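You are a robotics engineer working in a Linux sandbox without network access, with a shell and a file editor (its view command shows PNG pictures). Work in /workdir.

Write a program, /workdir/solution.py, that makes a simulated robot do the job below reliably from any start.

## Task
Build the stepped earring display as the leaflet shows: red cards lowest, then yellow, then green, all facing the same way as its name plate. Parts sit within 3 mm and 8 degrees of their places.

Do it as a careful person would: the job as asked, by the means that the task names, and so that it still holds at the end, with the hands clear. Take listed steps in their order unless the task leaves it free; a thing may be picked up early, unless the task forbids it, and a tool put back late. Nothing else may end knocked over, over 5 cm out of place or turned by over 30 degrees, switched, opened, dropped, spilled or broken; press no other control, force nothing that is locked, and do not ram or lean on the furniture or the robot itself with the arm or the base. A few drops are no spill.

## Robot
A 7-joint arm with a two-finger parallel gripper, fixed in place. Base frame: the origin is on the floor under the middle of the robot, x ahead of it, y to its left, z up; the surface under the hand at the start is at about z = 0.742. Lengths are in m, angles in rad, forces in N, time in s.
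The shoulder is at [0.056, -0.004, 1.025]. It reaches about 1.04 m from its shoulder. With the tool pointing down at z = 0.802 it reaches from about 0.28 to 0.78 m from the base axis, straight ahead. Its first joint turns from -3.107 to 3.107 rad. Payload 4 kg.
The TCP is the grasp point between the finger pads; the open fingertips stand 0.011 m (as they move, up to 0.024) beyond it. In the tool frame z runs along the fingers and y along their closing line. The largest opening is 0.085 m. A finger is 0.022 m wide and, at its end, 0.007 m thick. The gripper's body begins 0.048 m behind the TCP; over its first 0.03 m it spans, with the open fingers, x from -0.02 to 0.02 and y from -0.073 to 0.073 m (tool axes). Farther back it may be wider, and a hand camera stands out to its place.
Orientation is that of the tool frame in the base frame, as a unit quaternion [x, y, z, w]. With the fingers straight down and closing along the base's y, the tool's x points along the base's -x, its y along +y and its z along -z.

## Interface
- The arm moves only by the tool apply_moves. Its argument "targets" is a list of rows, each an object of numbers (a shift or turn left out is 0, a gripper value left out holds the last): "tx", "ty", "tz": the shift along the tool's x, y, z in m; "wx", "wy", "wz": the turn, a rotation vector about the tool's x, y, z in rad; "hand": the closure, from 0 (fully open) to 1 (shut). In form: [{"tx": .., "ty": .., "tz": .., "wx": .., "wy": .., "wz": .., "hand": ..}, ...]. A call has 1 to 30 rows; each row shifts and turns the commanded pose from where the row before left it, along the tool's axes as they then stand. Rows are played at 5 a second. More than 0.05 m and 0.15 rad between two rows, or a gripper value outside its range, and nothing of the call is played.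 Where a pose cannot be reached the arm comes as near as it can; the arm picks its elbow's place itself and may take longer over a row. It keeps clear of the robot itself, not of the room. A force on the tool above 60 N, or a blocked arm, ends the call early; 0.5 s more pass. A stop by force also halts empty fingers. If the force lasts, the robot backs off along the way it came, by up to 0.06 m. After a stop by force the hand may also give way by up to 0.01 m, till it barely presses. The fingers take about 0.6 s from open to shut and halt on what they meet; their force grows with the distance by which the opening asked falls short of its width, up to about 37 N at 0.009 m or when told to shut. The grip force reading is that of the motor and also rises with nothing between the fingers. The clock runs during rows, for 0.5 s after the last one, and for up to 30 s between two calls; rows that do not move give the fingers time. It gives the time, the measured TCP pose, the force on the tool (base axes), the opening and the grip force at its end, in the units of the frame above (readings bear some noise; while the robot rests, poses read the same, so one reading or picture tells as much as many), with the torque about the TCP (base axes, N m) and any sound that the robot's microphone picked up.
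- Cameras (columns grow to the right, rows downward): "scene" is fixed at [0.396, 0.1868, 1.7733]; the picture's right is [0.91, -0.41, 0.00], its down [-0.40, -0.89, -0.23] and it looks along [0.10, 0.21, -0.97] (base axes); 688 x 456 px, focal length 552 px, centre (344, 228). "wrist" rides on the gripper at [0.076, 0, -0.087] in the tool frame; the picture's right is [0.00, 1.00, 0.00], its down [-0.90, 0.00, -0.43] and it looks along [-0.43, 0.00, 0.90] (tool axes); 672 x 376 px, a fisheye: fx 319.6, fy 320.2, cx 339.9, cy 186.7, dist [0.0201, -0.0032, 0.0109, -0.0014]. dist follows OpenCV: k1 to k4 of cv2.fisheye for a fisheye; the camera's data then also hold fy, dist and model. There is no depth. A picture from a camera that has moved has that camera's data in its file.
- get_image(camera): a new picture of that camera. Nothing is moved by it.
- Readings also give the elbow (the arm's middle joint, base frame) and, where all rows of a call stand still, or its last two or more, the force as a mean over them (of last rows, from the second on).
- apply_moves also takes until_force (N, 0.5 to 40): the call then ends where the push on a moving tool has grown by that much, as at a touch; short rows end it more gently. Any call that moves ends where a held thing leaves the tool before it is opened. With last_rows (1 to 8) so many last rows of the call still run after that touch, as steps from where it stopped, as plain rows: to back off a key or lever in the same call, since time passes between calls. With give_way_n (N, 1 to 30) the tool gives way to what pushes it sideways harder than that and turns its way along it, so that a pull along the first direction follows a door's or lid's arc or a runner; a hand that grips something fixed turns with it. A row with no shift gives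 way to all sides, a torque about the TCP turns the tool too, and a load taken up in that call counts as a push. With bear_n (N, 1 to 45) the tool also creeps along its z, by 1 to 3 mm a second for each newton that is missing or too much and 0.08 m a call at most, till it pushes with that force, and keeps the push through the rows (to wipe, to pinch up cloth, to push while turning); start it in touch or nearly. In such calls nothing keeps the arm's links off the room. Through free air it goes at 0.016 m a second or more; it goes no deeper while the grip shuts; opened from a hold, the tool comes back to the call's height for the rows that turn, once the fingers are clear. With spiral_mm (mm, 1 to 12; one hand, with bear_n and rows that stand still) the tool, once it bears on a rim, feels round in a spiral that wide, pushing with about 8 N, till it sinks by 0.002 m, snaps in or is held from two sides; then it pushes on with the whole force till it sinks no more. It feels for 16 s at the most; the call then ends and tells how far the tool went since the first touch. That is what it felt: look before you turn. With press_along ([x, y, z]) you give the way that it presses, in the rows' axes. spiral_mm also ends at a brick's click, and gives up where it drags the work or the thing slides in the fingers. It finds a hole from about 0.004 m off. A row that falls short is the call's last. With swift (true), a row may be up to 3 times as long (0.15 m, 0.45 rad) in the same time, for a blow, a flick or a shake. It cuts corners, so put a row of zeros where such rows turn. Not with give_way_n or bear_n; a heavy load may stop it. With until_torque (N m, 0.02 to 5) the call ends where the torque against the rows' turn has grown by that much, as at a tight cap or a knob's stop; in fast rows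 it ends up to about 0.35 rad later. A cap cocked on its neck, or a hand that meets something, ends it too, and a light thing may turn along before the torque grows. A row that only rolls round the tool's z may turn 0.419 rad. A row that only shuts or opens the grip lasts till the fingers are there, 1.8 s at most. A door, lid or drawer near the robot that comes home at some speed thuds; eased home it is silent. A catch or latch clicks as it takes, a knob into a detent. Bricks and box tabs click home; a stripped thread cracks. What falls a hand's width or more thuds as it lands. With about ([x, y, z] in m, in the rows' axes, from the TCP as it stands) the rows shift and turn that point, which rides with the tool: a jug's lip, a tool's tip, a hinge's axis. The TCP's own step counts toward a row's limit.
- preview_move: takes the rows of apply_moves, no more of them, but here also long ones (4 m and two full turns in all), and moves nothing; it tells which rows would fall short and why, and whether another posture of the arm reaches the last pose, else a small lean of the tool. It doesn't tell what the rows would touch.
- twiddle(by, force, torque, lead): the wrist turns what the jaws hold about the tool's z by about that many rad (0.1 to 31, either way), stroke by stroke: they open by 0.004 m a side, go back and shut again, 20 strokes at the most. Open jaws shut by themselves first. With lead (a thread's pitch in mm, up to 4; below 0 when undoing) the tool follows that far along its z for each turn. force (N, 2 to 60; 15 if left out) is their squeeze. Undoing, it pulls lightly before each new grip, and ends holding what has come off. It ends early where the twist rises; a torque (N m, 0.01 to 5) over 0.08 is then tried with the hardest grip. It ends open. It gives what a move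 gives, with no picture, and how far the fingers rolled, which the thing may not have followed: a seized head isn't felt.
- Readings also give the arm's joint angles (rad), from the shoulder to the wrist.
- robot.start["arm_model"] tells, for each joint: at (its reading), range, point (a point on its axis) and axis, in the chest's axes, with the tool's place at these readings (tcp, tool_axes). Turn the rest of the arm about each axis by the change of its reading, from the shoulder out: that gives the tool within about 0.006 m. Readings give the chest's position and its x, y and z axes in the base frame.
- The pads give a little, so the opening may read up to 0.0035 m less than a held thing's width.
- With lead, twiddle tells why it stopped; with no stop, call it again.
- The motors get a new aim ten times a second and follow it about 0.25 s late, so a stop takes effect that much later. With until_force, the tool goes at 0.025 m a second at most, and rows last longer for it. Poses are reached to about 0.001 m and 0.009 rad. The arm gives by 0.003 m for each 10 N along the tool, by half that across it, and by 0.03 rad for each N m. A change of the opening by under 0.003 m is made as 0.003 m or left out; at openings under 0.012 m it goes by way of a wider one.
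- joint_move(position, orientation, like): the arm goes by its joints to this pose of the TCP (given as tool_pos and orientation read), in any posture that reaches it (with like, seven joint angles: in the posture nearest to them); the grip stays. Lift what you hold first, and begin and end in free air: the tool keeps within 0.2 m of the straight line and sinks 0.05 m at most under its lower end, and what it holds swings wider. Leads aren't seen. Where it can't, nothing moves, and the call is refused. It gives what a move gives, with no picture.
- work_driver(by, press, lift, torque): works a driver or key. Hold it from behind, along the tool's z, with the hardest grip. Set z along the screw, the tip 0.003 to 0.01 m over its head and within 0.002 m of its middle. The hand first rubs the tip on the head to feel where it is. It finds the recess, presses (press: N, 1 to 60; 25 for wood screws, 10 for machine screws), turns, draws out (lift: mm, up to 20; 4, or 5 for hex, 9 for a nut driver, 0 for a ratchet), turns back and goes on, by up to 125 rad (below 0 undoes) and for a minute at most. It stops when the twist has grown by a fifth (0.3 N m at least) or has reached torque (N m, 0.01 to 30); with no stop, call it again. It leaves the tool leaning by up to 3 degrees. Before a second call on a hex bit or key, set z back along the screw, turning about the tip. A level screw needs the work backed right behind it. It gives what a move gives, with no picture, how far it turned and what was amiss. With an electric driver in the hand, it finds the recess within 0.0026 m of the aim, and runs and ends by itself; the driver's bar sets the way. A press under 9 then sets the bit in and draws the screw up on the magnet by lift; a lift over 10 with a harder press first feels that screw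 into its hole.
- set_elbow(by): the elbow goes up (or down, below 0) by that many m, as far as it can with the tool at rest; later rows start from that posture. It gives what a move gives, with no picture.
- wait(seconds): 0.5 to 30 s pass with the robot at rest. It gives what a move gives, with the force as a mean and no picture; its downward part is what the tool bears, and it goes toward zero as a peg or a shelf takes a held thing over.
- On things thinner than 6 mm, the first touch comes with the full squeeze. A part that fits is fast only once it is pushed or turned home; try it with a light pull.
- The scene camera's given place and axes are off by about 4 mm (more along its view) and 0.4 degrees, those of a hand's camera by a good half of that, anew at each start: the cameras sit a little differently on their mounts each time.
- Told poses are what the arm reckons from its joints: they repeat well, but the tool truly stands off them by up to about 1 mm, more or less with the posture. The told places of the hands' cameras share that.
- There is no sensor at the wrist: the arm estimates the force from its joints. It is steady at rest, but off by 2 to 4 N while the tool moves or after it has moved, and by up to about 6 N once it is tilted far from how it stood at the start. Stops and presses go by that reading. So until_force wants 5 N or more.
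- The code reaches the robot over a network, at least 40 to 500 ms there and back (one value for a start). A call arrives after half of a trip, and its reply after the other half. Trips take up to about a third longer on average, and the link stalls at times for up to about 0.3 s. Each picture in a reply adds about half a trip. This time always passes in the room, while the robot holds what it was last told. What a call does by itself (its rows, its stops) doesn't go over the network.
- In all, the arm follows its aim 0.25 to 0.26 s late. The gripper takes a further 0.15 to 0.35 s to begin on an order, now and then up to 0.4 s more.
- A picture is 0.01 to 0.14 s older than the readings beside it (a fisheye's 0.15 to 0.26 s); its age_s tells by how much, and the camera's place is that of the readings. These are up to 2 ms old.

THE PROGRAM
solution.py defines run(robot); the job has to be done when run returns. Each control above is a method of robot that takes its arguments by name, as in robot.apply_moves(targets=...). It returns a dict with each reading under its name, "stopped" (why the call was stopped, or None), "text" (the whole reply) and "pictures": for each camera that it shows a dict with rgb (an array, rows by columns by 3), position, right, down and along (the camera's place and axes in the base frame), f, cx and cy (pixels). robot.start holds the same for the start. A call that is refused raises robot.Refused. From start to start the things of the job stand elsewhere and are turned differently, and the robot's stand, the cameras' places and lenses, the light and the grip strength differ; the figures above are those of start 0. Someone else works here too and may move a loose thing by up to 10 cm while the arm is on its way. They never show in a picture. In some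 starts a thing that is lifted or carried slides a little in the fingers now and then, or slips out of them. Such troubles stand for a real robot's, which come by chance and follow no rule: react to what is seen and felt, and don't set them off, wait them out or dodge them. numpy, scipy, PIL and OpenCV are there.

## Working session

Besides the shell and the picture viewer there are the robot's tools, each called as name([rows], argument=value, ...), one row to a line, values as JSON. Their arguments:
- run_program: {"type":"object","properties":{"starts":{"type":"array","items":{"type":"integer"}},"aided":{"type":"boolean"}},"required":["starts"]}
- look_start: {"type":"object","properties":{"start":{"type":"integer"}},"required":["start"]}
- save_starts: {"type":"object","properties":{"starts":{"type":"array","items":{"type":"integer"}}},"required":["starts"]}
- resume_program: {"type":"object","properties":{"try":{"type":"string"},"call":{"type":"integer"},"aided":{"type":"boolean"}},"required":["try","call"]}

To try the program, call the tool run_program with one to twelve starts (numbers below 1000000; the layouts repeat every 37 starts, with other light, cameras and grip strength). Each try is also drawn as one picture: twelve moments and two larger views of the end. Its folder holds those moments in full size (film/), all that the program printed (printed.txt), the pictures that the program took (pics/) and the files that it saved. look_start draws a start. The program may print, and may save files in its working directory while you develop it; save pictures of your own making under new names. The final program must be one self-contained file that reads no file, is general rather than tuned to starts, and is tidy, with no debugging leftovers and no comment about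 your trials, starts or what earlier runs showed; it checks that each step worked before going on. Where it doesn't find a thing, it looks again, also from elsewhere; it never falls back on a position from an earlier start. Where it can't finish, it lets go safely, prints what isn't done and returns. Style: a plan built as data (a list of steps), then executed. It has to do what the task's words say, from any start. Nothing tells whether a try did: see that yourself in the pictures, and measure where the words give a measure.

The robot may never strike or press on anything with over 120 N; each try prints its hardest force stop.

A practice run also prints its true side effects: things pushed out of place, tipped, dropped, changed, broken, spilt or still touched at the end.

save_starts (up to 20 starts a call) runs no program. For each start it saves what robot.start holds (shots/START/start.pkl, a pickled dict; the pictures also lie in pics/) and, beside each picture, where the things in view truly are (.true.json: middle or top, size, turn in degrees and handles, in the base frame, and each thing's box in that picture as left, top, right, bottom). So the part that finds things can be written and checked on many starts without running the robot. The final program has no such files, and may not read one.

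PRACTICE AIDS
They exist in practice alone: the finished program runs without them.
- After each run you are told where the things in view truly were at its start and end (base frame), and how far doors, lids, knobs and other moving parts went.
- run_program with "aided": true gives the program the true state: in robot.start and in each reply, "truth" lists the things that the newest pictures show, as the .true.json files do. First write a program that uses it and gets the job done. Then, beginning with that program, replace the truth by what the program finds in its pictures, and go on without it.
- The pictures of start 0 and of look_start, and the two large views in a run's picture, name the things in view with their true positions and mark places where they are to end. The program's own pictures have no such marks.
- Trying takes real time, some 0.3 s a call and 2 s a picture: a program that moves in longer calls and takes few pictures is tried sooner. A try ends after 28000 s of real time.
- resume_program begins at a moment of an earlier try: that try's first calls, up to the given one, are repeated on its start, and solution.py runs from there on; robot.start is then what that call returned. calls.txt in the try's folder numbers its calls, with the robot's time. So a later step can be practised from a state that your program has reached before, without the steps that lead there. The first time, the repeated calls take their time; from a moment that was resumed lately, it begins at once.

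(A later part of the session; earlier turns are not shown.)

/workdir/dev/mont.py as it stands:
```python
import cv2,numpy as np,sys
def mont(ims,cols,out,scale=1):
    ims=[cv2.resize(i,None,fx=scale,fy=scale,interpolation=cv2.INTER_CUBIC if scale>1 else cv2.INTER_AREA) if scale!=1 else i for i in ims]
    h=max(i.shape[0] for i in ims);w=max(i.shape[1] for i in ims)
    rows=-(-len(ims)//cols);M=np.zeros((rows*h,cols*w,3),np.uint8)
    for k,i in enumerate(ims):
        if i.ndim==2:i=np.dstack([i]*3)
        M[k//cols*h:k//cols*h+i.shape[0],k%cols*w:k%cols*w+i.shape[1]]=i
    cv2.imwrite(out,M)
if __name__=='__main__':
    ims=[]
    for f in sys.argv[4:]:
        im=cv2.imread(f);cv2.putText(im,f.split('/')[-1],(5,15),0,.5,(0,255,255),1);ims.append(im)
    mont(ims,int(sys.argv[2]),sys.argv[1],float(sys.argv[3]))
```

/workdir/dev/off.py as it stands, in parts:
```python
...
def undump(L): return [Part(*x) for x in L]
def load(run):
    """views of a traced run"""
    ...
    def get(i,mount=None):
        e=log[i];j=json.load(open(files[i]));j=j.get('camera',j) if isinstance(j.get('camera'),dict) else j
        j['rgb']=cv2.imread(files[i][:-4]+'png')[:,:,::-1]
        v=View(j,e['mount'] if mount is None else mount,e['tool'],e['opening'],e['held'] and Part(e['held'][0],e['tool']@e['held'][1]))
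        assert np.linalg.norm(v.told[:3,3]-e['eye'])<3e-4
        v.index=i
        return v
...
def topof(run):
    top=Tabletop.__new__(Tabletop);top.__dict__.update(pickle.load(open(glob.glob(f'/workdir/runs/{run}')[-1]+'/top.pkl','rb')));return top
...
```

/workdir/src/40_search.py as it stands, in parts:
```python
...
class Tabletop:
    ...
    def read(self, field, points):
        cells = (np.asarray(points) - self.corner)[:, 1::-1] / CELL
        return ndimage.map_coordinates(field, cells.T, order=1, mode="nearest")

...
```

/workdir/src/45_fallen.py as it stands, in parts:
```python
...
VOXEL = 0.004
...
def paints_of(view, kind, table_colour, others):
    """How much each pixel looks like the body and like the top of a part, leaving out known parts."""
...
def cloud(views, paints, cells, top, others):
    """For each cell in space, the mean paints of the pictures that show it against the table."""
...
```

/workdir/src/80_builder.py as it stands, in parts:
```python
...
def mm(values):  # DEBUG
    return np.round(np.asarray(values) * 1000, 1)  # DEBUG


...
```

View /workdir/start0/pics/000_scene.png

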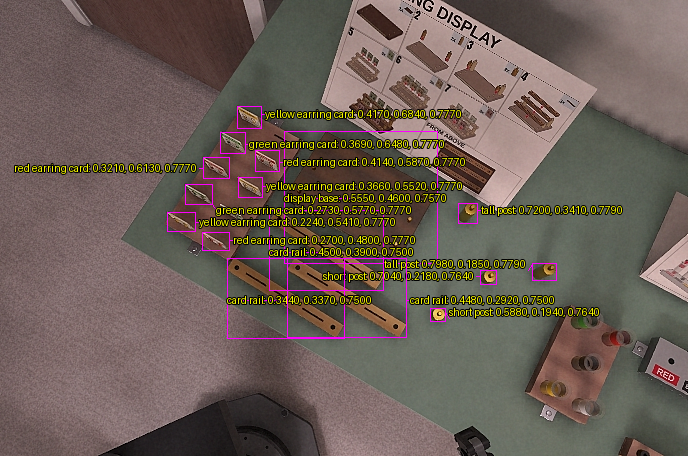

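```bash
cd /workdir && cat dev/sum2.sh dev/show.sh dev/steps.py dev/mkrand.sh dev/mk.py dev/b6.py dev/crop3.py; ls runs | tail -14; ls dev
```

```text
#!/bin/bash
# one line per run: the troubles in short
for d in /workdir/runs/$1*; do echo -n "== $(basename $d) R$(grep -c '^RESCUE' $d/out.txt) inj$(grep -c '^INJ' $d/out.txt): "; awk '/^(tall|short|rail|red|green|yellow) /{cur=$1; new=1} /^Noticed/{ if(new){printf "\n%s@%d", cur, NR; new=0}; printf "\n%s", substr($0,10)} /^Not done|^The display|Error/{printf "\n%s", substr($0,1,100)}' $d/out.txt | sed -E 's/the (part|[a-z ]+) has slipped out.*/DROP/; s/the fingers cannot get at.*/noslide/; s/.*cannot be picked up.*/nopick/; s/a fallen.*not found.*/notfound/; s/the fingers have missed.*/missed/; s/the fingers have met.*/met/; s/6 attempts.*/FAIL/; s/.*not where it was.*/moved/; s/.*does not go into.*/noseat/; s/.*not seen in its seat.*/unseen/; /is missing/d; /^$/d' | cut -c1-70 | uniq -c | awk '{n=$1;$1="";printf "%s%s;", $0, (n>1?"x"n:"")}'; echo; done
#!/bin/bash
# show.sh run pattern n : compact output from the first line matching pattern
grep -v -E "^  (display|part|stock|dragged)|^CHECK" /workdir/runs/$1/out.txt | sed -E 's/^(  fallen[^|]*)\|.*/\1/; /^  fallen -?0\.[0-2]/d; s/^(  down [^]]*\]).*/\1/; s/^RESCUE ([a-z]+( [a-z]+)?) [0-9.]+$/R/; s/^(  slide.*held [0-9]+) \[.*\]/\1/' | tr -s ' ' | cut -c1-110 | awk '/^ /{printf "%s;",$0;next}{printf "\n%s",$0}' | grep -E "^(R|Not)" | cut -c1-${4:-330} | tail -n +${2:-1} | head -${3:-14}
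# steps.py run [from n] : rescue steps in the base's frame
exec(open('/workdir/dev/off.py').read())
import re
r=sys.argv[1];log,get=load(r);txt=open(glob.glob('/workdir/runs/'+r)[-1]+'/out.txt').read().split('RESCUE ')[1:]
a,n=map(int,(sys.argv[2:]+[0,99])[:2]) if len(sys.argv)>2 else (0,99)
rows=[]
for t in txt:
    m=re.search(r'found (\d+)',t)
    if t.startswith('missing'): continue
    if not m: rows.append('notfound');continue
    i=int(m.group(1));e=log[i];P=Part(e['seek'][1],e['found']);base=undump(e['built'])[0]
    s='%d %s %s %s'%(i,P.kind[0],mm(apply(inverse(base.pose),P.middle)).astype(int),P.pose[2,:3].round(1))
    for pat in(r'direct \S+ side \S+',r'route (\d+ of \d+ cost \S+)',r'  ((press|push) \S+ \[.*\])',r'touched \S+',r'slid .*',r'shut \S+ \S+',r'Noticed: (.{25})'):
        m=re.search(pat,t)
        if m: s+=' '+m.group(min(1,len(m.groups())))
    rows.append(re.sub(r' +',' ',s).replace('direct inf side inf','').replace('touched','t').replace('[ ','['))
print(*rows[a:a+n],sep='\n')
#!/bin/sh
cd /workdir && (cat src/*.py dev/inject.py; echo "$1"; cat dev/rand.py dev/trace.py) > solution.py && python -c "import solution" && rm -rf __pycache__
# mk.py body.py run:logindex ... -> solution.py that restores the state nearest to robot.start and runs body(builder)
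exec(open('/workdir/dev/off.py').read())
import base64,zlib
states=[]
for a in sys.argv[2:]:
    r,i=a.split(':');d=glob.glob('/workdir/runs/'+r)[-1]
    st=pickle.load(open(d+'/start.pkl','rb'));st.pop('text',None)
    for p in st['pictures'].values(): p['rgb']=p['rgb'][:2,:2]
    log=pickle.load(open(d+'/log.pkl','rb'));e=log[int(i)]
    e['held0']=([None]+[l['held'] for l in log[:int(i)+1] if l['held']])[-1]
    if os.path.exists(d+'/top.pkl'): top=topof(r)
    else:
        r0=sorted(glob.glob('/workdir/runs/01[678]_'+d.split('_')[-1]))[-1].split('/')[-1];lg,get=load(r0);e0=lg[[k for k,l in enumerate(lg) if l['loose']][0]+2]
        parts=undump(e0['built'])+undump(e0['loose']);b=parts[0].middle;sh=np.array([0.056,-0.004]);F=pose((*b[:2],e0['table']),(0,0,np.arctan2(*(b[:2]-sh)[::-1])-np.pi/2))
        top=Tabletop(Chart([get(k,e0['mount']) for k in range(11)],apply(F,(0,-.08,0)),.5),parts,pose((*sh,e0['table']),F[:3,:3]))
    e['top']={k:x for k,x in top.__dict__.items() if k not in('grid','fields')}
    st0=sorted(glob.glob('/workdir/runs/0*_'+d.split('_')[-1]+'/start.pkl'))
    for f in st0:
        if st['t']>1:
            st=pickle.load(open(f,'rb'));st.pop('text',None)
            for p in st['pictures'].values(): p['rgb']=p['rgb'][:2,:2]
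    states.append((st,e))
src=''.join(open(f).read() for f in sorted(glob.glob('/workdir/src/*.py')))
src+=open(sys.argv[1]).read()
if states: src+='''
def run(robot):
    import pickle,base64,zlib
    now=robot.start
    st,e=min(pickle.loads(zlib.decompress(base64.b64decode(%r))),key=lambda s:abs(s[1]['t']-now['t']))
    robot.start=st;B=Builder(robot);b=B.bench
    B.arm.reading=robot.wait(seconds=0.5);B.arm.aim=B.arm.tool
    b.mount,b.table=e['mount'],e['table'];b.built=[Part(*x) for x in e['built']];b.loose=[Part(*x) for x in e['loose']]
    for s in PLAN:
        for p in b.built:
            if s.arguments and p.kind==s.arguments[0] and distance(p.pose,b.base.pose@shift(*s.arguments[1]))<.01: B.fitted[s.arguments[1]]=p
    B.held0=e['held0'];b.top=Tabletop.__new__(Tabletop);b.top.__dict__.update(e['top']);b.top.grid=Chart([],b.top.corner+[.5,.5,0],.5).grid
    b.top.fields=[CELL*(ndimage.distance_transform_edt(~m)-ndimage.distance_transform_edt(m)) for m in (b.top.things,b.top.holder)]
    b.lost=[Part(*x) for x in e.get('lost',[])]
    body(B)
'''%base64.b64encode(zlib.compress(pickle.dumps(states)))
else: src+='''
def run(robot): body(Builder(robot))
'''
open('/workdir/solution.py','w').write(src+open('/workdir/dev/trace.py').read())
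def body(B):
    b,arm=B.bench,B.arm
    if not b.lost: b.held=Part(*B.held0);b.lose_held()
    kind=b.lost[-1].kind;B.rise();b.take_stock(b.look_again(0))
    s=[s for s in PLAN if s.arguments and s.arguments[0]==kind and s.arguments[1] not in B.fitted][0]
    global ATTEMPTS;ATTEMPTS=4
    try: s.action(B,*s.arguments)
    except Trouble as t: print('GAVE UP',t)
exec(open('/workdir/dev/off.py').read())
# crop3.py cols scale x0 y0 x1 y1 drawflag run:i,i,i ...
ims=[];box=tuple(map(int,sys.argv[3:7]))
for a in sys.argv[8:]:
    run,idx=a.split(':');log,get=load(run)
    for i in map(int,idx.split(',')):
        v=get(i);parts=([v.held] if v.held else [])+undump(log[i]['built'])+undump(log[i]['loose'])
        ims.append(draw(v,parts if int(sys.argv[7]) else [],float(sys.argv[2]),box).copy())
        cv2.putText(ims[-1],run[-2:]+':'+str(i),(5,15),0,.5,(255,0,0),2)
mont(ims,int(sys.argv[1]),'pics/m1.png')
050_start217
050_start220
051_start223
051_start225
051_start228
051_start230
051_start233
051_start235
051_start239
051_start243
051_start246
051_start250
051_start253
051_start256
at.py
at2.py
at3.py
b1.py
b2.py
b3.py
b4.py
b5.py
b6.py
b7.py
ba.py
cage.py
collect.py
crop.py
crop2.py
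crop3.py
ed.py
inject.py
last.sh
lean.py
lib0.py
mem.py
mem2.py
mk.py
mkrand.sh
mont.py
off.py
q.py
rand.py
short.py
show.sh
steps.py
sum.sh
sum2.sh
t1.py
t10.py
t11.py
t12.py
t13.py
t14.py
t15.py
t16.py
t17.py
t18.py
t2.py
t3.py
t4.py
t5.py
t6.py
t7.py
t8.py
t9.py
trace.py
v0.py
```

```bash
cd /workdir && R=$(ls -d runs/051*233*) && grep -v "^  part\|^  display\|^  held\|^  down\|^  shut\|CHECK" $R/out.txt | cut -c1-150 | head -150
```

```text
  stock 16  []
plate 1.1073343753814697 1.0885082483291626
mount [ 1.9  0.1 -1.7  1.   2.1  1.5] table 0.7373 16
tall post [-0.1   0.06  0.02] 79.1
 take cost 0.0 pitch 0 lean 0.0 0.0
 PLACED 19 [ 0.4  0.   0.1  0.  -0.   0. ] 0.70 0.65
tall post [0.1  0.06 0.02] 124.8
 take cost 0.0 pitch -0 lean 0.0 0.0
INJECTED 10 [581.4 344.5 899.3]
Noticed: the part has slipped out of the fingers.
 PLACED 30 [ 0.6  0.1 -0.  -0.  -0.   0. ] -0.05 -0.02
  stock 14 RESCUE missing ['tall post']
RESCUE tall post 207.6
  fallen 0.62 z11 [0.59 0.81 0.01]| 0.31 z22 [-0.78 -0.63 -0.01]| 0.26 z15 [ 0.73  0.52 -0.45]|
  found 35 [579.4 279.2 748.4]
  direct 18.1 side 1.0
  set down [580.7 138.  771.7] [ 0.97  0.   -0.26] [ 0. -0.  1.]
  touched 2.2
RESCUE tall post 283.7
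  fallen 0.78 z30 [0. 0. 1.]| 0.78 z30 [ 0. -0.  1.]| 0.45 z30 [-0.  0. -1.]|
  found 41 [581.  154.3 767.5]
 take cost 0.0 pitch -0 lean 0.0 0.0
 PLACED 48 [ 0.6 -0.1  0.1 -0.  -0.   0. ] 0.76 0.70
short post [-0.1   0.    0.02] 353.8
 take cost 0.5 pitch -0 lean 0.0 0.0
 PLACED 55 [-0.1 -0.   0.  -0.  -0.   0. ] 0.73 0.78
short post [0.1  0.   0.02] 402.1
 take cost 0.5 pitch 0 lean 0.0 0.0
INJECTED 4 [506.6 525.1 809.4]
Noticed: the part has slipped out of the fingers.
 PLACED 68 [ 1.2  1.4 -0.  -0.   0.   0. ] -0.01 -0.01
  stock 12 RESCUE missing ['short post']
RESCUE short post 497.8
  fallen 0.34 z10 [0.84 0.52 0.12]| 0.28 z20 [-0.86 -0.46  0.23]| 0.28 z16 [ 0.05 -0.99 -0.12]|
  fallen 0.08 z14 [ 0.61  0.67 -0.42]| 0.08 z23 [ 0.67 -0.62  0.4 ]| 0.07 z14 [ 0.73 -0.56 -0.38]|
  fallen 0.23 z9 [ 0.99 -0.06  0.11]| 0.13 z12 [0.54 0.83 0.16]| 0.12 z15 [-1.   -0.09  0.04]|
  fallen 0.24 z27 [ 0.58 -0.81 -0.1 ]| 0.14 z19 [-0.53  0.83  0.18]| 0.10 z35 [-0.41 -0.76  0.5 ]|
  fallen 0.44 z28 [ 0.76  0.64 -0.04]| 0.44 z27 [ 0.71  0.7  -0.06]| 0.30 z28 [-0.28 -0.94 -0.22]|
  fallen 0.07 z41 [ 0.31 -0.25 -0.92]| 0.04 z34 [ 0.73  0.66 -0.17]| 0.02 z39 [ 0.69  0.41 -0.6 ]|
  fallen 0.44 z28 [-0.81 -0.58 -0.04]| 0.44 z28 [-0.26  0.96 -0.04]| 0.37 z28 [0.39 0.92 0.02]|
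  fallen -0.05 z50 [0.18 0.04 0.98]| -0.33 z47 [ 0.22 -0.94 -0.26]| -0.35 z58 [ 0.38  0.54 -0.75]|
  fallen 0.04 z21 [-0.83 -0.11 -0.54]| -0.04 z51 [0.19 0.09 0.98]| -0.26 z19 [ 0.27 -0.61  0.75]|
  fallen 0.52 z28 [ 0.45 -0.89 -0.02]| 0.47 z29 [0.69 0.72 0.1 ]| 0.26 z32 [-0.72 -0.43 -0.54]|
  found 86 [634.3 409.1 765. ]
  direct 25.3 side 4.1
  set down [540.7 218.  763.7] [ 0.  0. -1.] [ 0.97  0.25 -0.  ]
  touched 1.2
RESCUE short post 659.8
  fallen 0.61 z11 [ 0.97  0.25 -0.01]| 0.31 z16 [0.53 0.17 0.83]| 0.16 z23 [ 0.92  0.39 -0.06]|
  found 92 [538.9 223.1 748.5]
  direct 8.6 side 0.6
  set down [620.7 178.  767.4] [ 0.71 -0.   -0.71] [-0.  0.  1.]
  touched 1.8
RESCUE short post 721.7
  fallen 0.76 z15 [ 0.01 -0.    1.  ]| 0.76 z15 [-0.   -0.01  1.  ]| 0.55 z15 [ 0.23 -0.12  0.97]|
  found 98 [629.3 165.9 752.5]
 take cost 0.5 pitch 0 lean 0.0 0.0
INJECTED 9 [516.8 428.3 873.9]
Noticed: the part has slipped out of the fingers.
 PLACED 109 [-0.6  2.5 -0.  -0.  -0.  -0. ] -0.04 -0.11
  stock 12 RESCUE missing ['short post']
RESCUE short post 823.2
  fallen 0.17 z19 [ 0.8  -0.58 -0.16]| 0.16 z33 [ 0.59  0.48 -0.65]| 0.15 z38 [-0.08  0.83  0.55]|
  fallen 0.17 z28 [ 0.17  0.27 -0.95]| 0.14 z31 [-0.6   0.8  -0.08]| 0.09 z17 [ 0.64  0.35 -0.68]|
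  fallen 0.19 z17 [-1.    0.06 -0.06]| 0.15 z13 [-0.99 -0.08  0.09]| 0.15 z23 [-0.58 -0.81 -0.03]|
  fallen 0.11 z33 [ 0.81 -0.31 -0.49]| 0.09 z37 [-0.74 -0.25 -0.63]| 0.05 z30 [-0.68  0.72 -0.14]|
  fallen 0.69 z31 [-0.01  0.    1.  ]| 0.61 z32 [ 0. -0. -1.]| 0.35 z40 [-0.62  0.09 -0.78]|
  fallen 0.10 z35 [0.26 0.33 0.91]| 0.03 z33 [-0.48 -0.31  0.82]| 0.02 z30 [ 0.13 -0.44  0.89]|
  fallen 0.70 z32 [0. 0. 1.]| 0.69 z31 [0.01 0.01 1.  ]| 0.61 z32 [ 0. -0. -1.]|
  fallen -0.36 z58 [ 0.56 -0.43 -0.71]| -0.36 z58 [-0.36 -0.6  -0.71]| -0.41 z55 [0.53 0.45 0.72]|
  fallen -0.11 z18 [-0.82 -0.07 -0.56]| -0.18 z41 [ 0.27  0.61 -0.74]| -0.21 z16 [0.39 0.76 0.52]|
  fallen 0.17 z47 [-0.23 -0.31 -0.92]| 0.15 z48 [ 0.57  0.34 -0.75]| 0.13 z29 [-0.1   0.78  0.62]|
  fallen 0.21 z45 [-0.47 -0.3  -0.83]| 0.17 z34 [ 0.71 -0.37 -0.6 ]| 0.17 z45 [ 0.15 -0.32 -0.93]|
  fallen 0.29 z17 [ 0.75  0.54 -0.37]| 0.24 z11 [-0.87 -0.45  0.18]| 0.23 z37 [-0.55  0.55 -0.63]|
  fallen 0.26 z24 [-0.87  0.48 -0.05]| 0.26 z25 [-0.99  0.09  0.1 ]| 0.13 z27 [-0.48  0.77  0.42]|
  fallen 0.15 z41 [0.1  0.22 0.97]| 0.12 z35 [-0.33  0.74 -0.59]| 0.10 z32 [0.75 0.59 0.3 ]|
Noticed: a fallen short post is not found.
 PLACED 155 [-1.7  0.8 -0.  -0.  -0.  -0. ] -0.04 -0.07
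  stock 12 RESCUE missing ['short post']
RESCUE short post 1115.2
  fallen 0.22 z43 [ 0.07  0.69 -0.72]| 0.12 z28 [0.79 0.51 0.34]| 0.08 z28 [ 0.08 -0.86  0.51]|
  fallen 0.11 z36 [-0.7   0.46 -0.55]| 0.09 z19 [0.7  0.71 0.03]| 0.08 z17 [ 0.6   0.43 -0.68]|
  fallen 0.18 z10 [-0.97  0.05  0.25]| 0.13 z10 [-0.65  0.7   0.31]| 0.13 z16 [0.67 0.26 0.69]|
  fallen 0.09 z32 [ 0.87  0.35 -0.34]| 0.05 z28 [-0.51  0.83 -0.21]| 0.04 z33 [-0.87  0.2  -0.46]|
  fallen 0.70 z31 [-0.01  0.01  1.  ]| 0.70 z31 [0.01 0.01 1.  ]| 0.59 z31 [ 0.  0. -1.]|
  fallen 0.03 z34 [-0.72  0.16 -0.68]| -0.01 z31 [-0.01 -0.84 -0.55]| -0.02 z29 [-0.38 -0.29  0.88]|
  fallen 0.70 z31 [0.01 0.01 1.  ]| 0.70 z31 [ 0.   -0.01  1.  ]| 0.69 z31 [0.01 0.01 1.  ]|
  fallen -0.33 z48 [-0.05 -0.99 -0.13]| -0.35 z59 [-0.39 -0.56 -0.73]| -0.35 z59 [ 0.6  -0.34 -0.72]|
  fallen -0.14 z17 [-0.57 -0.64  0.51]| -0.19 z21 [-0.43  0.62  0.66]| -0.21 z30 [-0.57  0.38 -0.73]|
  fallen 0.20 z44 [ 0.07 -0.58 -0.81]| 0.20 z31 [-0.08  0.8   0.6 ]| 0.17 z41 [-0.15  0.62 -0.77]|
  fallen 0.19 z44 [ 0.2  -0.57 -0.79]| 0.09 z32 [-0.07  0.78 -0.63]| 0.06 z22 [ 0.83 -0.55 -0.04]|
  fallen 0.31 z17 [ 0.09 -0.91 -0.41]| 0.27 z40 [-0.07  0.7  -0.71]| 0.26 z12 [ 0.85 -0.5   0.18]|
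  fallen 0.23 z36 [ 0.81 -0.4  -0.43]| 0.10 z27 [ 0.83 -0.56  0.08]| 0.10 z25 [-0.73 -0.67 -0.15]|
  fallen 0.14 z32 [0.21 0.96 0.2 ]| 0.11 z37 [ 0.83  0.5  -0.26]| 0.08 z37 [ 0.74 -0.18 -0.64]|
Noticed: a fallen short post is not found.
 PLACED 201 [ 1.4  0.3  0.  -0.   0.  -0. ] -0.03 -0.05
  stock 12 RESCUE missing ['short post']
RESCUE short post 1404.2
  fallen 0.21 z43 [ 0.59 -0.41 -0.69]| 0.19 z45 [-0.59  0.42 -0.69]| 0.14 z29 [-0.34  0.72  0.6 ]|
  fallen 0.12 z45 [ 0.07  0.39 -0.92]| 0.09 z24 [ 0.35 -0.6  -0.72]| 0.06 z14 [ 0.57  0.74 -0.37]|
  fallen 0.28 z16 [-0.23  0.84 -0.49]| 0.22 z14 [ 0.98 -0.11 -0.16]| 0.17 z11 [-0.67  0.7   0.24]|
  fallen 0.09 z33 [-0.31  0.83 -0.47]| 0.09 z32 [-0.6  -0.72 -0.34]| 0.07 z32 [-0.49  0.84 -0.23]|
  fallen 0.70 z31 [0.01 0.01 1.  ]| 0.68 z31 [-0.01  0.03  1.  ]| 0.59 z31 [ 0. -0. -1.]|
  fallen 0.01 z35 [-0.52  0.55 -0.66]| -0.01 z19 [-0.24  0.97 -0.1 ]| -0.01 z28 [ 0.08 -0.98  0.17]|
  fallen 0.70 z31 [0.01 0.01 1.  ]| 0.70 z31 [0.01 0.01 1.  ]| 0.59 z31 [ 0. -0. -1.]|
  fallen -0.36 z58 [-0.56  0.45 -0.7 ]| -0.38 z50 [ 0.89  0.18 -0.42]| -0.41 z49 [ 0.31 -0.94 -0.1 ]|
  fallen -0.19 z23 [-0.54  0.55  0.64]| -0.24 z49 [ 0.21  0.75 -0.63]| -0.26 z50 [-0.76  0.17 -0.63]|
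  fallen 0.20 z31 [-0.17 -0.95 -0.27]| 0.18 z45 [ 0.19 -0.58 -0.79]| 0.17 z34 [ 0.7  -0.33 -0.64]|
  fallen 0.18 z37 [ 0.77 -0.58 -0.27]| 0.18 z32 [ 0.5   0.77 -0.4 ]| 0.17 z46 [-0.04 -0.5  -0.86]|
  fallen 0.31 z18 [-0.65 -0.62 -0.44]| 0.28 z12 [ 0.85 -0.5   0.16]| 0.24 z38 [ 0.14 -0.75 -0.65]|
  fallen 0.24 z36 [-0.1  -0.89 -0.44]| 0.23 z38 [ 0.71  0.17 -0.68]| 0.21 z38 [-0.16  0.9  -0.4 ]|
  fallen 0.19 z37 [ 0.79 -0.2  -0.58]| 0.17 z32 [ 0.85 -0.51  0.13]| 0.11 z37 [-0.25 -0.72 -0.65]|
Noticed: a fallen short post is not found.
 PLACED 247 [-2.3  1.8 -0.  -0.  -0.  -0. ] -0.01 0.05
  stock 12 RESCUE missing ['short post']
RESCUE short post 1699.2
  fallen 0.18 z19 [ 0.78 -0.6  -0.15]| 0.12 z21 [ 0.9  -0.41 -0.14]| 0.12 z27 [ 0.89 -0.28 -0.36]|
  fallen 0.17 z23 [ 0.62 -0.24 -0.75]| 0.09 z14 [ 0.65  0.68 -0.32]| 0.06 z25 [ 0.6  -0.79 -0.12]|
  fallen 0.23 z15 [-0.99  0.06 -0.08]| 0.16 z16 [ 0.07 -0.78  0.62]| 0.12 z13 [-0.99 -0.06  0.09]|
  fallen 0.07 z30 [-0.73  0.68 -0.1 ]| 0.06 z32 [ 0.29  0.92 -0.28]| 0.05 z31 [-0.66  0.72  0.19]|
  fallen 0.69 z31 [-0.  0.  1.]| 0.69 z31 [0. 0. 1.]| 0.58 z31 [-0.    0.01 -1.  ]|
  fallen 0.13 z42 [ 0.36  0.32 -0.87]| 0.04 z25 [ 0.61 -0.79 -0.09]| -0.01 z19 [-0.85  0.52 -0.07]|
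  fallen 0.69 z31 [0. 0. 1.]| 0.69 z31 [-0. -0.  1.]| 0.69 z31 [0.   0.01 1.  ]|
  fallen -0.33 z57 [-0.43 -0.57 -0.7 ]| -0.34 z58 [ 0.22  0.25 -0.94]| -0.42 z19 [-1.    0.08  0.05]|
  fallen -0.18 z23 [-0.39  0.64  0.66]| -0.18 z30 [-0.61  0.26 -0.75]| -0.23 z40 [ 0.49 -0.11 -0.86]|
  fallen 0.21 z45 [ 0.46  0.35 -0.82]| 0.15 z39 [-0.6   0.4  -0.69]| 0.12 z54 [-0.5  -0.34 -0.8 ]|
  fallen 0.20 z35 [-0.69  0.33 -0.64]| 0.17 z45 [ 0.57 -0.29 -0.77]| 0.13 z28 [-0.14  0.81  0.57]|
  fallen 0.30 z16 [-0.72 -0.58 -0.38]| 0.28 z11 [ 0.85 -0.5   0.17]| 0.26 z21 [0.38 0.54 0.75]|
  fallen 0.28 z123 [0.15 0.33 0.93]| 0.20 z16 [-0.06  0.85 -0.52]| 0.15 z18 [-0.72  0.25 -0.64]|
  fallen 0.17 z30 [ 0.94 -0.12 -0.33]| 0.16 z34 [ 0.26  0.89 -0.37]| 0.14 z39 [ 0.26 -0.65 -0.71]|
Noticed: a fallen short post is not found.
Noticed: 6 attempts have failed.
rail [ 0.   -0.06  0.02] 1932.5
 take cost 5.8 pitch -0 lean 0.0 2.9
 PLACED 292 [ 0.8 -0.6  0.2 -0.   0.   1. ] 0.92 0.89
pull 52.1 62.3 [-30.  -30.8  -0.2]
 take cost 5.6 pitch -7 lean 2.9 0.0
pulled [-27.6 -28.    2.3] [5.6, 4.7, -0.9] None
rail [0.   0.   0.05] 2028.3
Noticed: a post is missing.
rail [0.   0.06 0.08] 2030.9
 take cost 0.7 pitch -7 lean 0.0 0.0
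 PLACED 303 [ 0.2  0.1  0.2 -0.   0.  -1.5] 0.89 0.85
green card [-0.06  0.06  0.08] 2082.7
Noticed: a rail is missing.
green card [0.   0.06 0.08] 2085.3
Noticed: a rail is missing.
green card [0.06 0.06 0.08] 2087.9
Noticed: a rail is missing.
yellow card [-0.06  0.    0.05] 2090.3
```

```bash
cd /workdir && R=$(ls -d runs/051*233*) && grep -v "^  part\|^  display\|^  held\|^  down\|^  shut\|CHECK\|card\|a rail is miss" $R/out.txt | sed -E 's/^(  fallen[^|]*)\|.*/\1/; /^  fallen -?0\.[0-2]/d' | cut -c1-110 | tail -n +85 | head -50; cat dev/off.py; python dev/crop3.py 3 1 0 0 672 376 0 051_start233:110,112,115,117,118,120
```

```text
Noticed: 6 attempts have failed.
rail [ 0.   -0.06  0.02] 1932.5
 take cost 5.8 pitch -0 lean 0.0 2.9
 PLACED 292 [ 0.8 -0.6  0.2 -0.   0.   1. ] 0.92 0.89
pull 52.1 62.3 [-30.  -30.8  -0.2]
 take cost 5.6 pitch -7 lean 2.9 0.0
pulled [-27.6 -28.    2.3] [5.6, 4.7, -0.9] None
rail [0.   0.   0.05] 2028.3
Noticed: a post is missing.
rail [0.   0.06 0.08] 2030.9
 take cost 0.7 pitch -7 lean 0.0 0.0
 PLACED 303 [ 0.2  0.1  0.2 -0.   0.  -1.5] 0.89 0.85
LEAN | off
LEAN | off
mount [ 1.9  0.1 -1.7  1.   2.1  1.5] table 0.7373 10
short post [0.1  0.   0.02] 2152.5
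RESCUE short post 2154.9
  fallen 0.59 z32 [-0.03 -0.04  1.  ]
  found 314 [516.1 368.  769.6]
  direct 15.6 side 18.1
Noticed: the fallen short post cannot be picked up.
 PLACED 322 [ 0.9 -0.2 -0.   0.   0.  -0. ] -0.03 -0.11
  stock 10 RESCUE missing ['short post']
RESCUE short post 2242.4
  fallen 0.57 z31 [ 0.06 -0.05  1.  ]
  found 327 [514.4 366.5 768.5]
  direct 8.2 side 4.7
  set down [540.7 218.  768.1] [-0.71  0.   -0.71] [-0.  0.  1.]
  touched 0.9
RESCUE short post 2313.6
  fallen 0.75 z16 [-0.  0.  1.]
  found 333 [531.4 234.4 752.9]
 take cost 0.5 pitch 0 lean 0.0 0.0
 PLACED 340 [-0.1 -0.2  0.   0.   0.   0. ] 0.68 0.77
rail [0.   0.   0.05] 2377.9
 take cost 3.7 pitch 0 lean 0.0 0.0
INJECTED 3 [554.5 423.2 875.5]
Noticed: the part has slipped out of the fingers.
 PLACED 352 [ 0.4 -0.3  0.2 -0.  -0.   5.1] 0.23 0.45
  stock 9 RESCUE missing ['rail']
RESCUE rail 2460.7
  fallen 0.76 z62 [ 0.24 -0.    0.97]
  found 357 [528.  390.  799.6]
  direct 10.2 side 6.9
  set down [460.7 298.  767.1] [ 0.35  0.   -0.94] [ 0. -0.  1.]
  touched 1.9
RESCUE rail 2549.3
  fallen 0.96 z9 [ 0.   -0.02  1.  ]
  found 363 [508.8 270.9 746.4]
 take cost 4.5 pitch -7 lean 0.0 0.0
import sys,glob,json,pickle,time
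sys.path.insert(0,'/workdir/dev')
from mont import mont
for f in sorted(glob.glob('/workdir/src/*.py')): exec(compile(open(f).read(),f,'exec'))
np.set_printoptions(precision=2,suppress=True,linewidth=200)
NAMES={'display base':'base','card rail':'rail'}
def truth(start):
    T={}
    for c in('scene','wrist'):
        for t in json.load(open(f'/workdir/shots/{start}/pics/000_{c}.true.json'))['things']: T[(t['name'],tuple(t['centre']))]=t
    return [Part(NAMES.get(t['name'],t['name'].replace(' earring','')),pose((*t['centre'][:2],t['foot_top_z'][0]),(0,0,np.radians(t['yaw']))),'card' in t['name'][-4:]) for t in T.values()]
def toolof(r): return pose(r["tool_pos"], Rotation.from_quat(r["orientation"]).as_matrix())
def draw(v,parts,scale=1,crop=None):
    im=cv2.resize(v.rgb[:,:,::-1].astype(np.uint8),None,fx=scale,fy=scale,interpolation=cv2.INTER_CUBIC)
    for p in parts:
        for x,y in (outline(v,[p],parts).pixels+.5)*scale-.5: im[int(round(y)),int(round(x))]=(255,0,255)
    if crop: im=im[int(crop[1]*scale):int(crop[3]*scale),int(crop[0]*scale):int(crop[2]*scale)]
    return im
import os
def undump(L): return [Part(*x) for x in L]
def load(run):
    """views of a traced run"""
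    d=glob.glob(f'/workdir/runs/{run}')[-1];log=pickle.load(open(d+'/log.pkl','rb'))
    files=sorted(glob.glob(d+'/pics/*_wrist.json'),key=lambda f:int(os.path.basename(f).split("_")[0]))[-len(log):]
    def get(i,mount=None):
        e=log[i];j=json.load(open(files[i]));j=j.get('camera',j) if isinstance(j.get('camera'),dict) else j
        j['rgb']=cv2.imread(files[i][:-4]+'png')[:,:,::-1]
        v=View(j,e['mount'] if mount is None else mount,e['tool'],e['opening'],e['held'] and Part(e['held'][0],e['tool']@e['held'][1]))
        assert np.linalg.norm(v.told[:3,3]-e['eye'])<3e-4
        v.index=i
        return v
    return log,get
class Replay:
    """plays back the replies of a traced run"""
    class Refused(Exception): pass
    def __init__(s,run):
        d=glob.glob(f'/workdir/runs/{run}')[-1]
        s.calls=[c for c in pickle.load(open(d+'/calls.pkl','rb')) if c[1]!='get_image']
        s.files=sorted(glob.glob(d+'/pics/*.json'),key=lambda f:int(os.path.basename(f).split('_')[0]))[2:]
        s.start=pickle.load(open(d+'/start.pkl','rb')) if os.path.exists(d+'/start.pkl') else pickle.load(open(f"/workdir/shots/{d.split('start')[-1]}/start.pkl",'rb'))
    def get_image(s,camera):
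        f=s.files.pop(0);j=json.load(open(f));j['rgb']=cv2.imread(f[:-4]+'png')[:,:,::-1]
        return {'pictures':{camera:j}}
    def __getattr__(s,name): return lambda **k: s.calls.pop(0)[3]
_count=itertools.count();_snap=Bench.snap
def _snap2(self):
    v=_snap(self);v.index=next(_count);return v
Bench.snap=_snap2

def topof(run):
    top=Tabletop.__new__(Tabletop);top.__dict__.update(pickle.load(open(glob.glob(f'/workdir/runs/{run}')[-1]+'/top.pkl','rb')));return top
def benchof(run,i):
    log,get=load(run);e=log[i]
    class R: start=pickle.load(open('/workdir/shots/0/start.pkl','rb'))
    B=Builder(R);b=B.bench;b.mount,b.table,b.built,b.loose,b.top=e['mount'],e['table'],undump(e['built']),undump(e['loose']),topof(run)
    b.lost=undump(e['lost']);b.held=e['held'] and Part(*e['held'])
    return B,e,get
```

View /workdir/pics/m1.png

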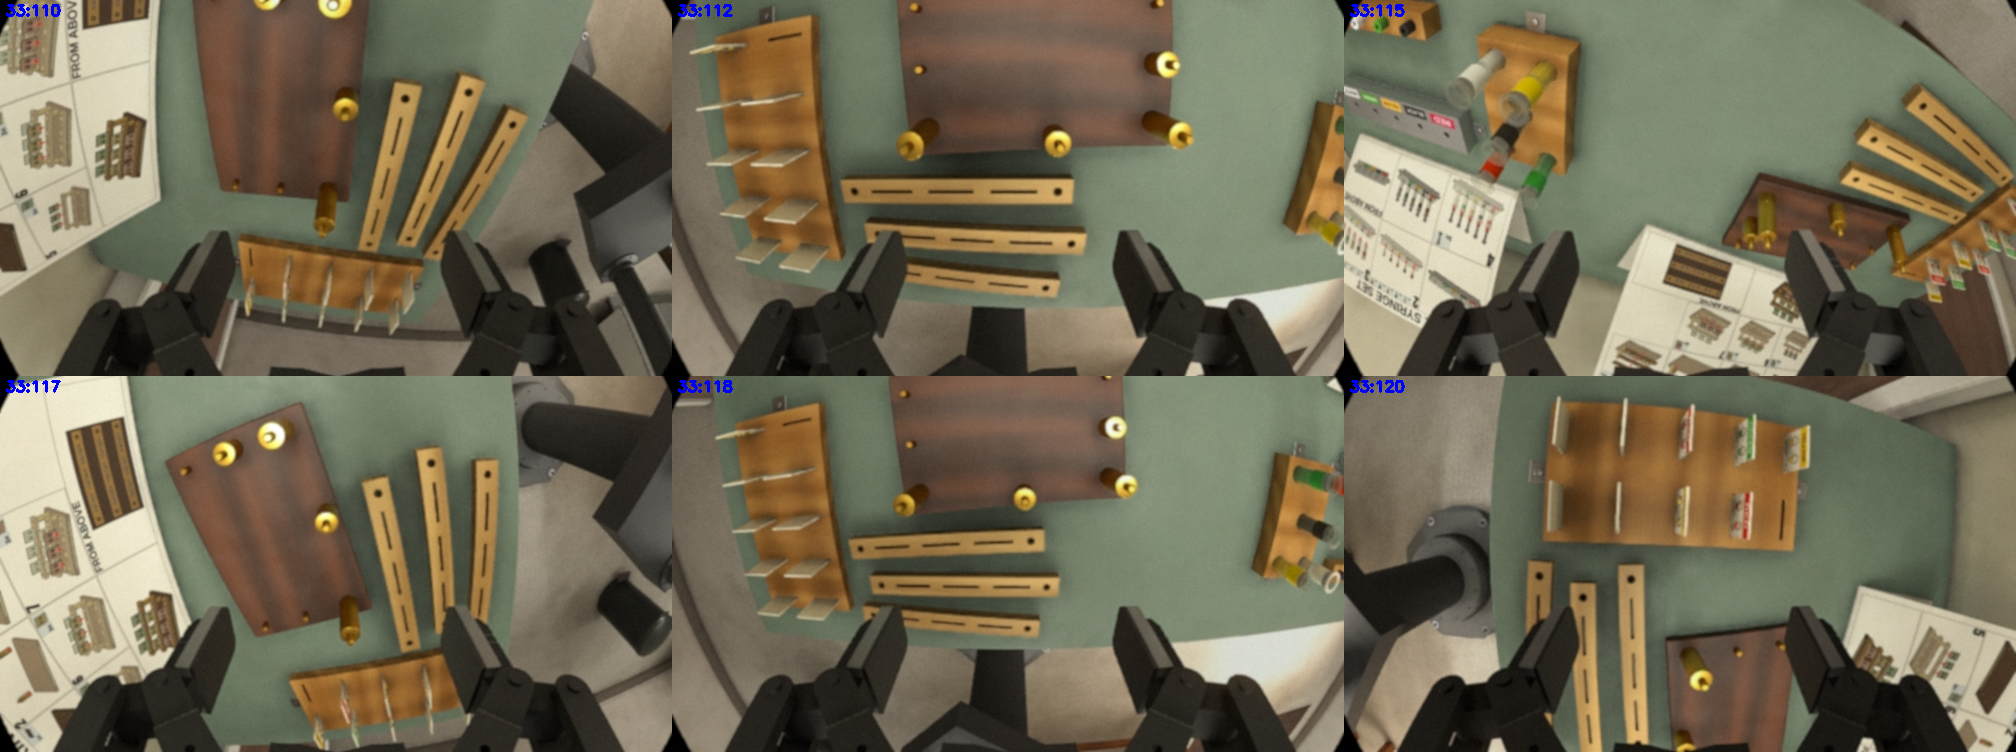

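```bash
cd /workdir && cat > /tmp/a.py <<'E'
exec(open('/workdir/dev/off.py').read())
r='051_start233';log,get=load(r);top=topof(r)
for i,e in enumerate(log[:160]):
    if 'seek' in e: print(i,e['seek'][0],mm(e['seek'][3]),e['found'] is not None and mm(e['found'][:3,3]), mm(e['seek'][2][:3,3]))
im=np.dstack([top.top*100,top.things*255,top.holder*255]).astype(np.uint8)[::-1]
cv2.imwrite('pics/m2.png',im)
E
python /tmp/a.py; cat dev/t12.py
```

```text
35 [31, 32, 33, 34, 35] [581.5 344.  737.3] [592.3 306.2 748. ] [581.5 344.  845.1]
41 [37, 38, 39, 40, 41] [581.1 155.6 737.3] [581.1 154.3 737.5] [581.  155.7 739.5]
73 [69, 70, 71, 72, 73] [506.2 524.2 737.3] False [506.3 524.2 779.4]
81 [74, 75, 76, 77, 78, 79, 80, 81] [826.3 166.1 737.3] False [506.3 524.2 779.4]
86 [82, 83, 84, 85, 86] [634.5 409.1 737.3] [642.9 421.4 765.2] [506.3 524.2 779.4]
92 [88, 89, 90, 91, 92] [541.7 217.1 737.3] [531.3 235.9 748.7] [534.1 230.  748.9]
98 [94, 95, 96, 97, 98] [629.5 164.9 737.3] [629.3 166.  737.5] [629.5 164.9 739. ]
114 [110, 111, 112, 113, 114] [517.1 428.5 737.3] False [517.1 428.4 843.8]
122 [115, 116, 117, 118, 119, 120, 121, 122] [826.4 166.3 737.3] False [517.1 428.4 843.8]
127 [123, 124, 125, 126, 127] [540.6 394.9 737.3] False [517.1 428.4 843.8]
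132 [128, 129, 130, 131, 132] [540.5 395.  737.3] False [517.1 428.4 843.8]
137 [133, 134, 135, 136, 137] [455.6 656.9 737.3] False [517.1 428.4 843.8]
142 [138, 139, 140, 141, 142] [231.5 536.3 737.3] False [517.1 428.4 843.8]
147 [143, 144, 145, 146, 147] [515.3 371.9 737.3] False [517.1 428.4 843.8]
# t12.py [-r] run ... : draws (and with -r recomputes) every find_fallen call
exec(open('/workdir/dev/off.py').read())
ims=[];redo='-r' in sys.argv
for a in [a for a in sys.argv[1:] if a[0]!='-']:
    r,*only=a.split(':');log,get=load(r);top=topof(r)
    for i,e in enumerate(log):
        if 'seek' in e and (not only or str(i) in only[0].split(',')):
            idx,kind,last,near=e['seek'];V=[get(k) for k in idx];others=undump(e['built'])+undump(e['loose'])
            if redo: print(r,i,end='')
            T=find_fallen(V,Part(kind,last),near,top,others).part.pose if redo else e['found']
            P=Part(kind,T if T is not None else pose(near));h=int(os.environ.get("H",60)) if T is not None else 150
            for v in (V if '-a' in sys.argv else [V[1],V[3]]):
                c=np.clip(v.project(P.middle),(h,h),(672-h,376-h));s=110/h;im=draw(v,[P]*(T is not None),s,(*(c-h),*(c+h)))[:218,:218].copy()
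                cv2.putText(im,f'{r[:3]}:{i}',(3,12),0,.45,(255,0,0),1);ims.append(im)
mont(ims,5 if '-a' in sys.argv else 6,'pics/m1.png')
```

```bash
cd /workdir && cat > /tmp/a.py <<'E'
exec(open('/workdir/dev/off.py').read())
r='051_start233';log,get=load(r);top=topof(r)
e=log[127];idx,kind,last,near=e['seek'];V=[get(k) for k in idx];others=undump(e['built'])+undump(e['loose'])
cells = near - [0.16, 0.16, VOXEL] + VOXEL * np.stack(np.indices((80, 80, 42)), -1)
P=[paints_of(view, kind, top.colour, others) for view in V]
fields = cloud(V, P, cells, top, others)
dense = ndimage.gaussian_filter(fields[0] ** 2, 2)
peaks = np.argwhere((dense == ndimage.maximum_filter(dense, 13)) & (dense > 0.005))
for p in sorted(peaks, key=lambda cell: -dense[tuple(cell)])[:14]: print(mm(cells[tuple(p)]),dense[tuple(p)])
mont([np.uint8(np.dstack([p[...,0]]*3)*255) for p in P[:3]]+[np.uint8(v.rgb[...,::-1]) for v in V[:3]],3,'pics/m1.png')
E
python /tmp/a.py
```

```text
[380.6 482.9 769.3] 0.35737372288517844
[380.6 406.9 769.3] 0.3477275512067647
[412.6 454.9 769.3] 0.3426622655732
[380.6 338.9 769.3] 0.3264965131398808
[416.6 406.9 821.3] 0.2714223122958992
[540.6 394.9 777.3] 0.22397793358201834
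[380.6 454.9 897.3] 0.10843634384206643
[468.6 550.9 845.3] 0.08151949180195472
[508.6 362.9 849.3] 0.07912366211298531
[696.6 254.9 873.3] 0.018601459275059677
[696.6 414.9 769.3] 0.013552168761293358
[608.6 246.9 897.3] 0.012898461606828823
[572.6 310.9 897.3] 0.01252909274578904
[576.6 350.9 869.3] 0.00875941743677878
```

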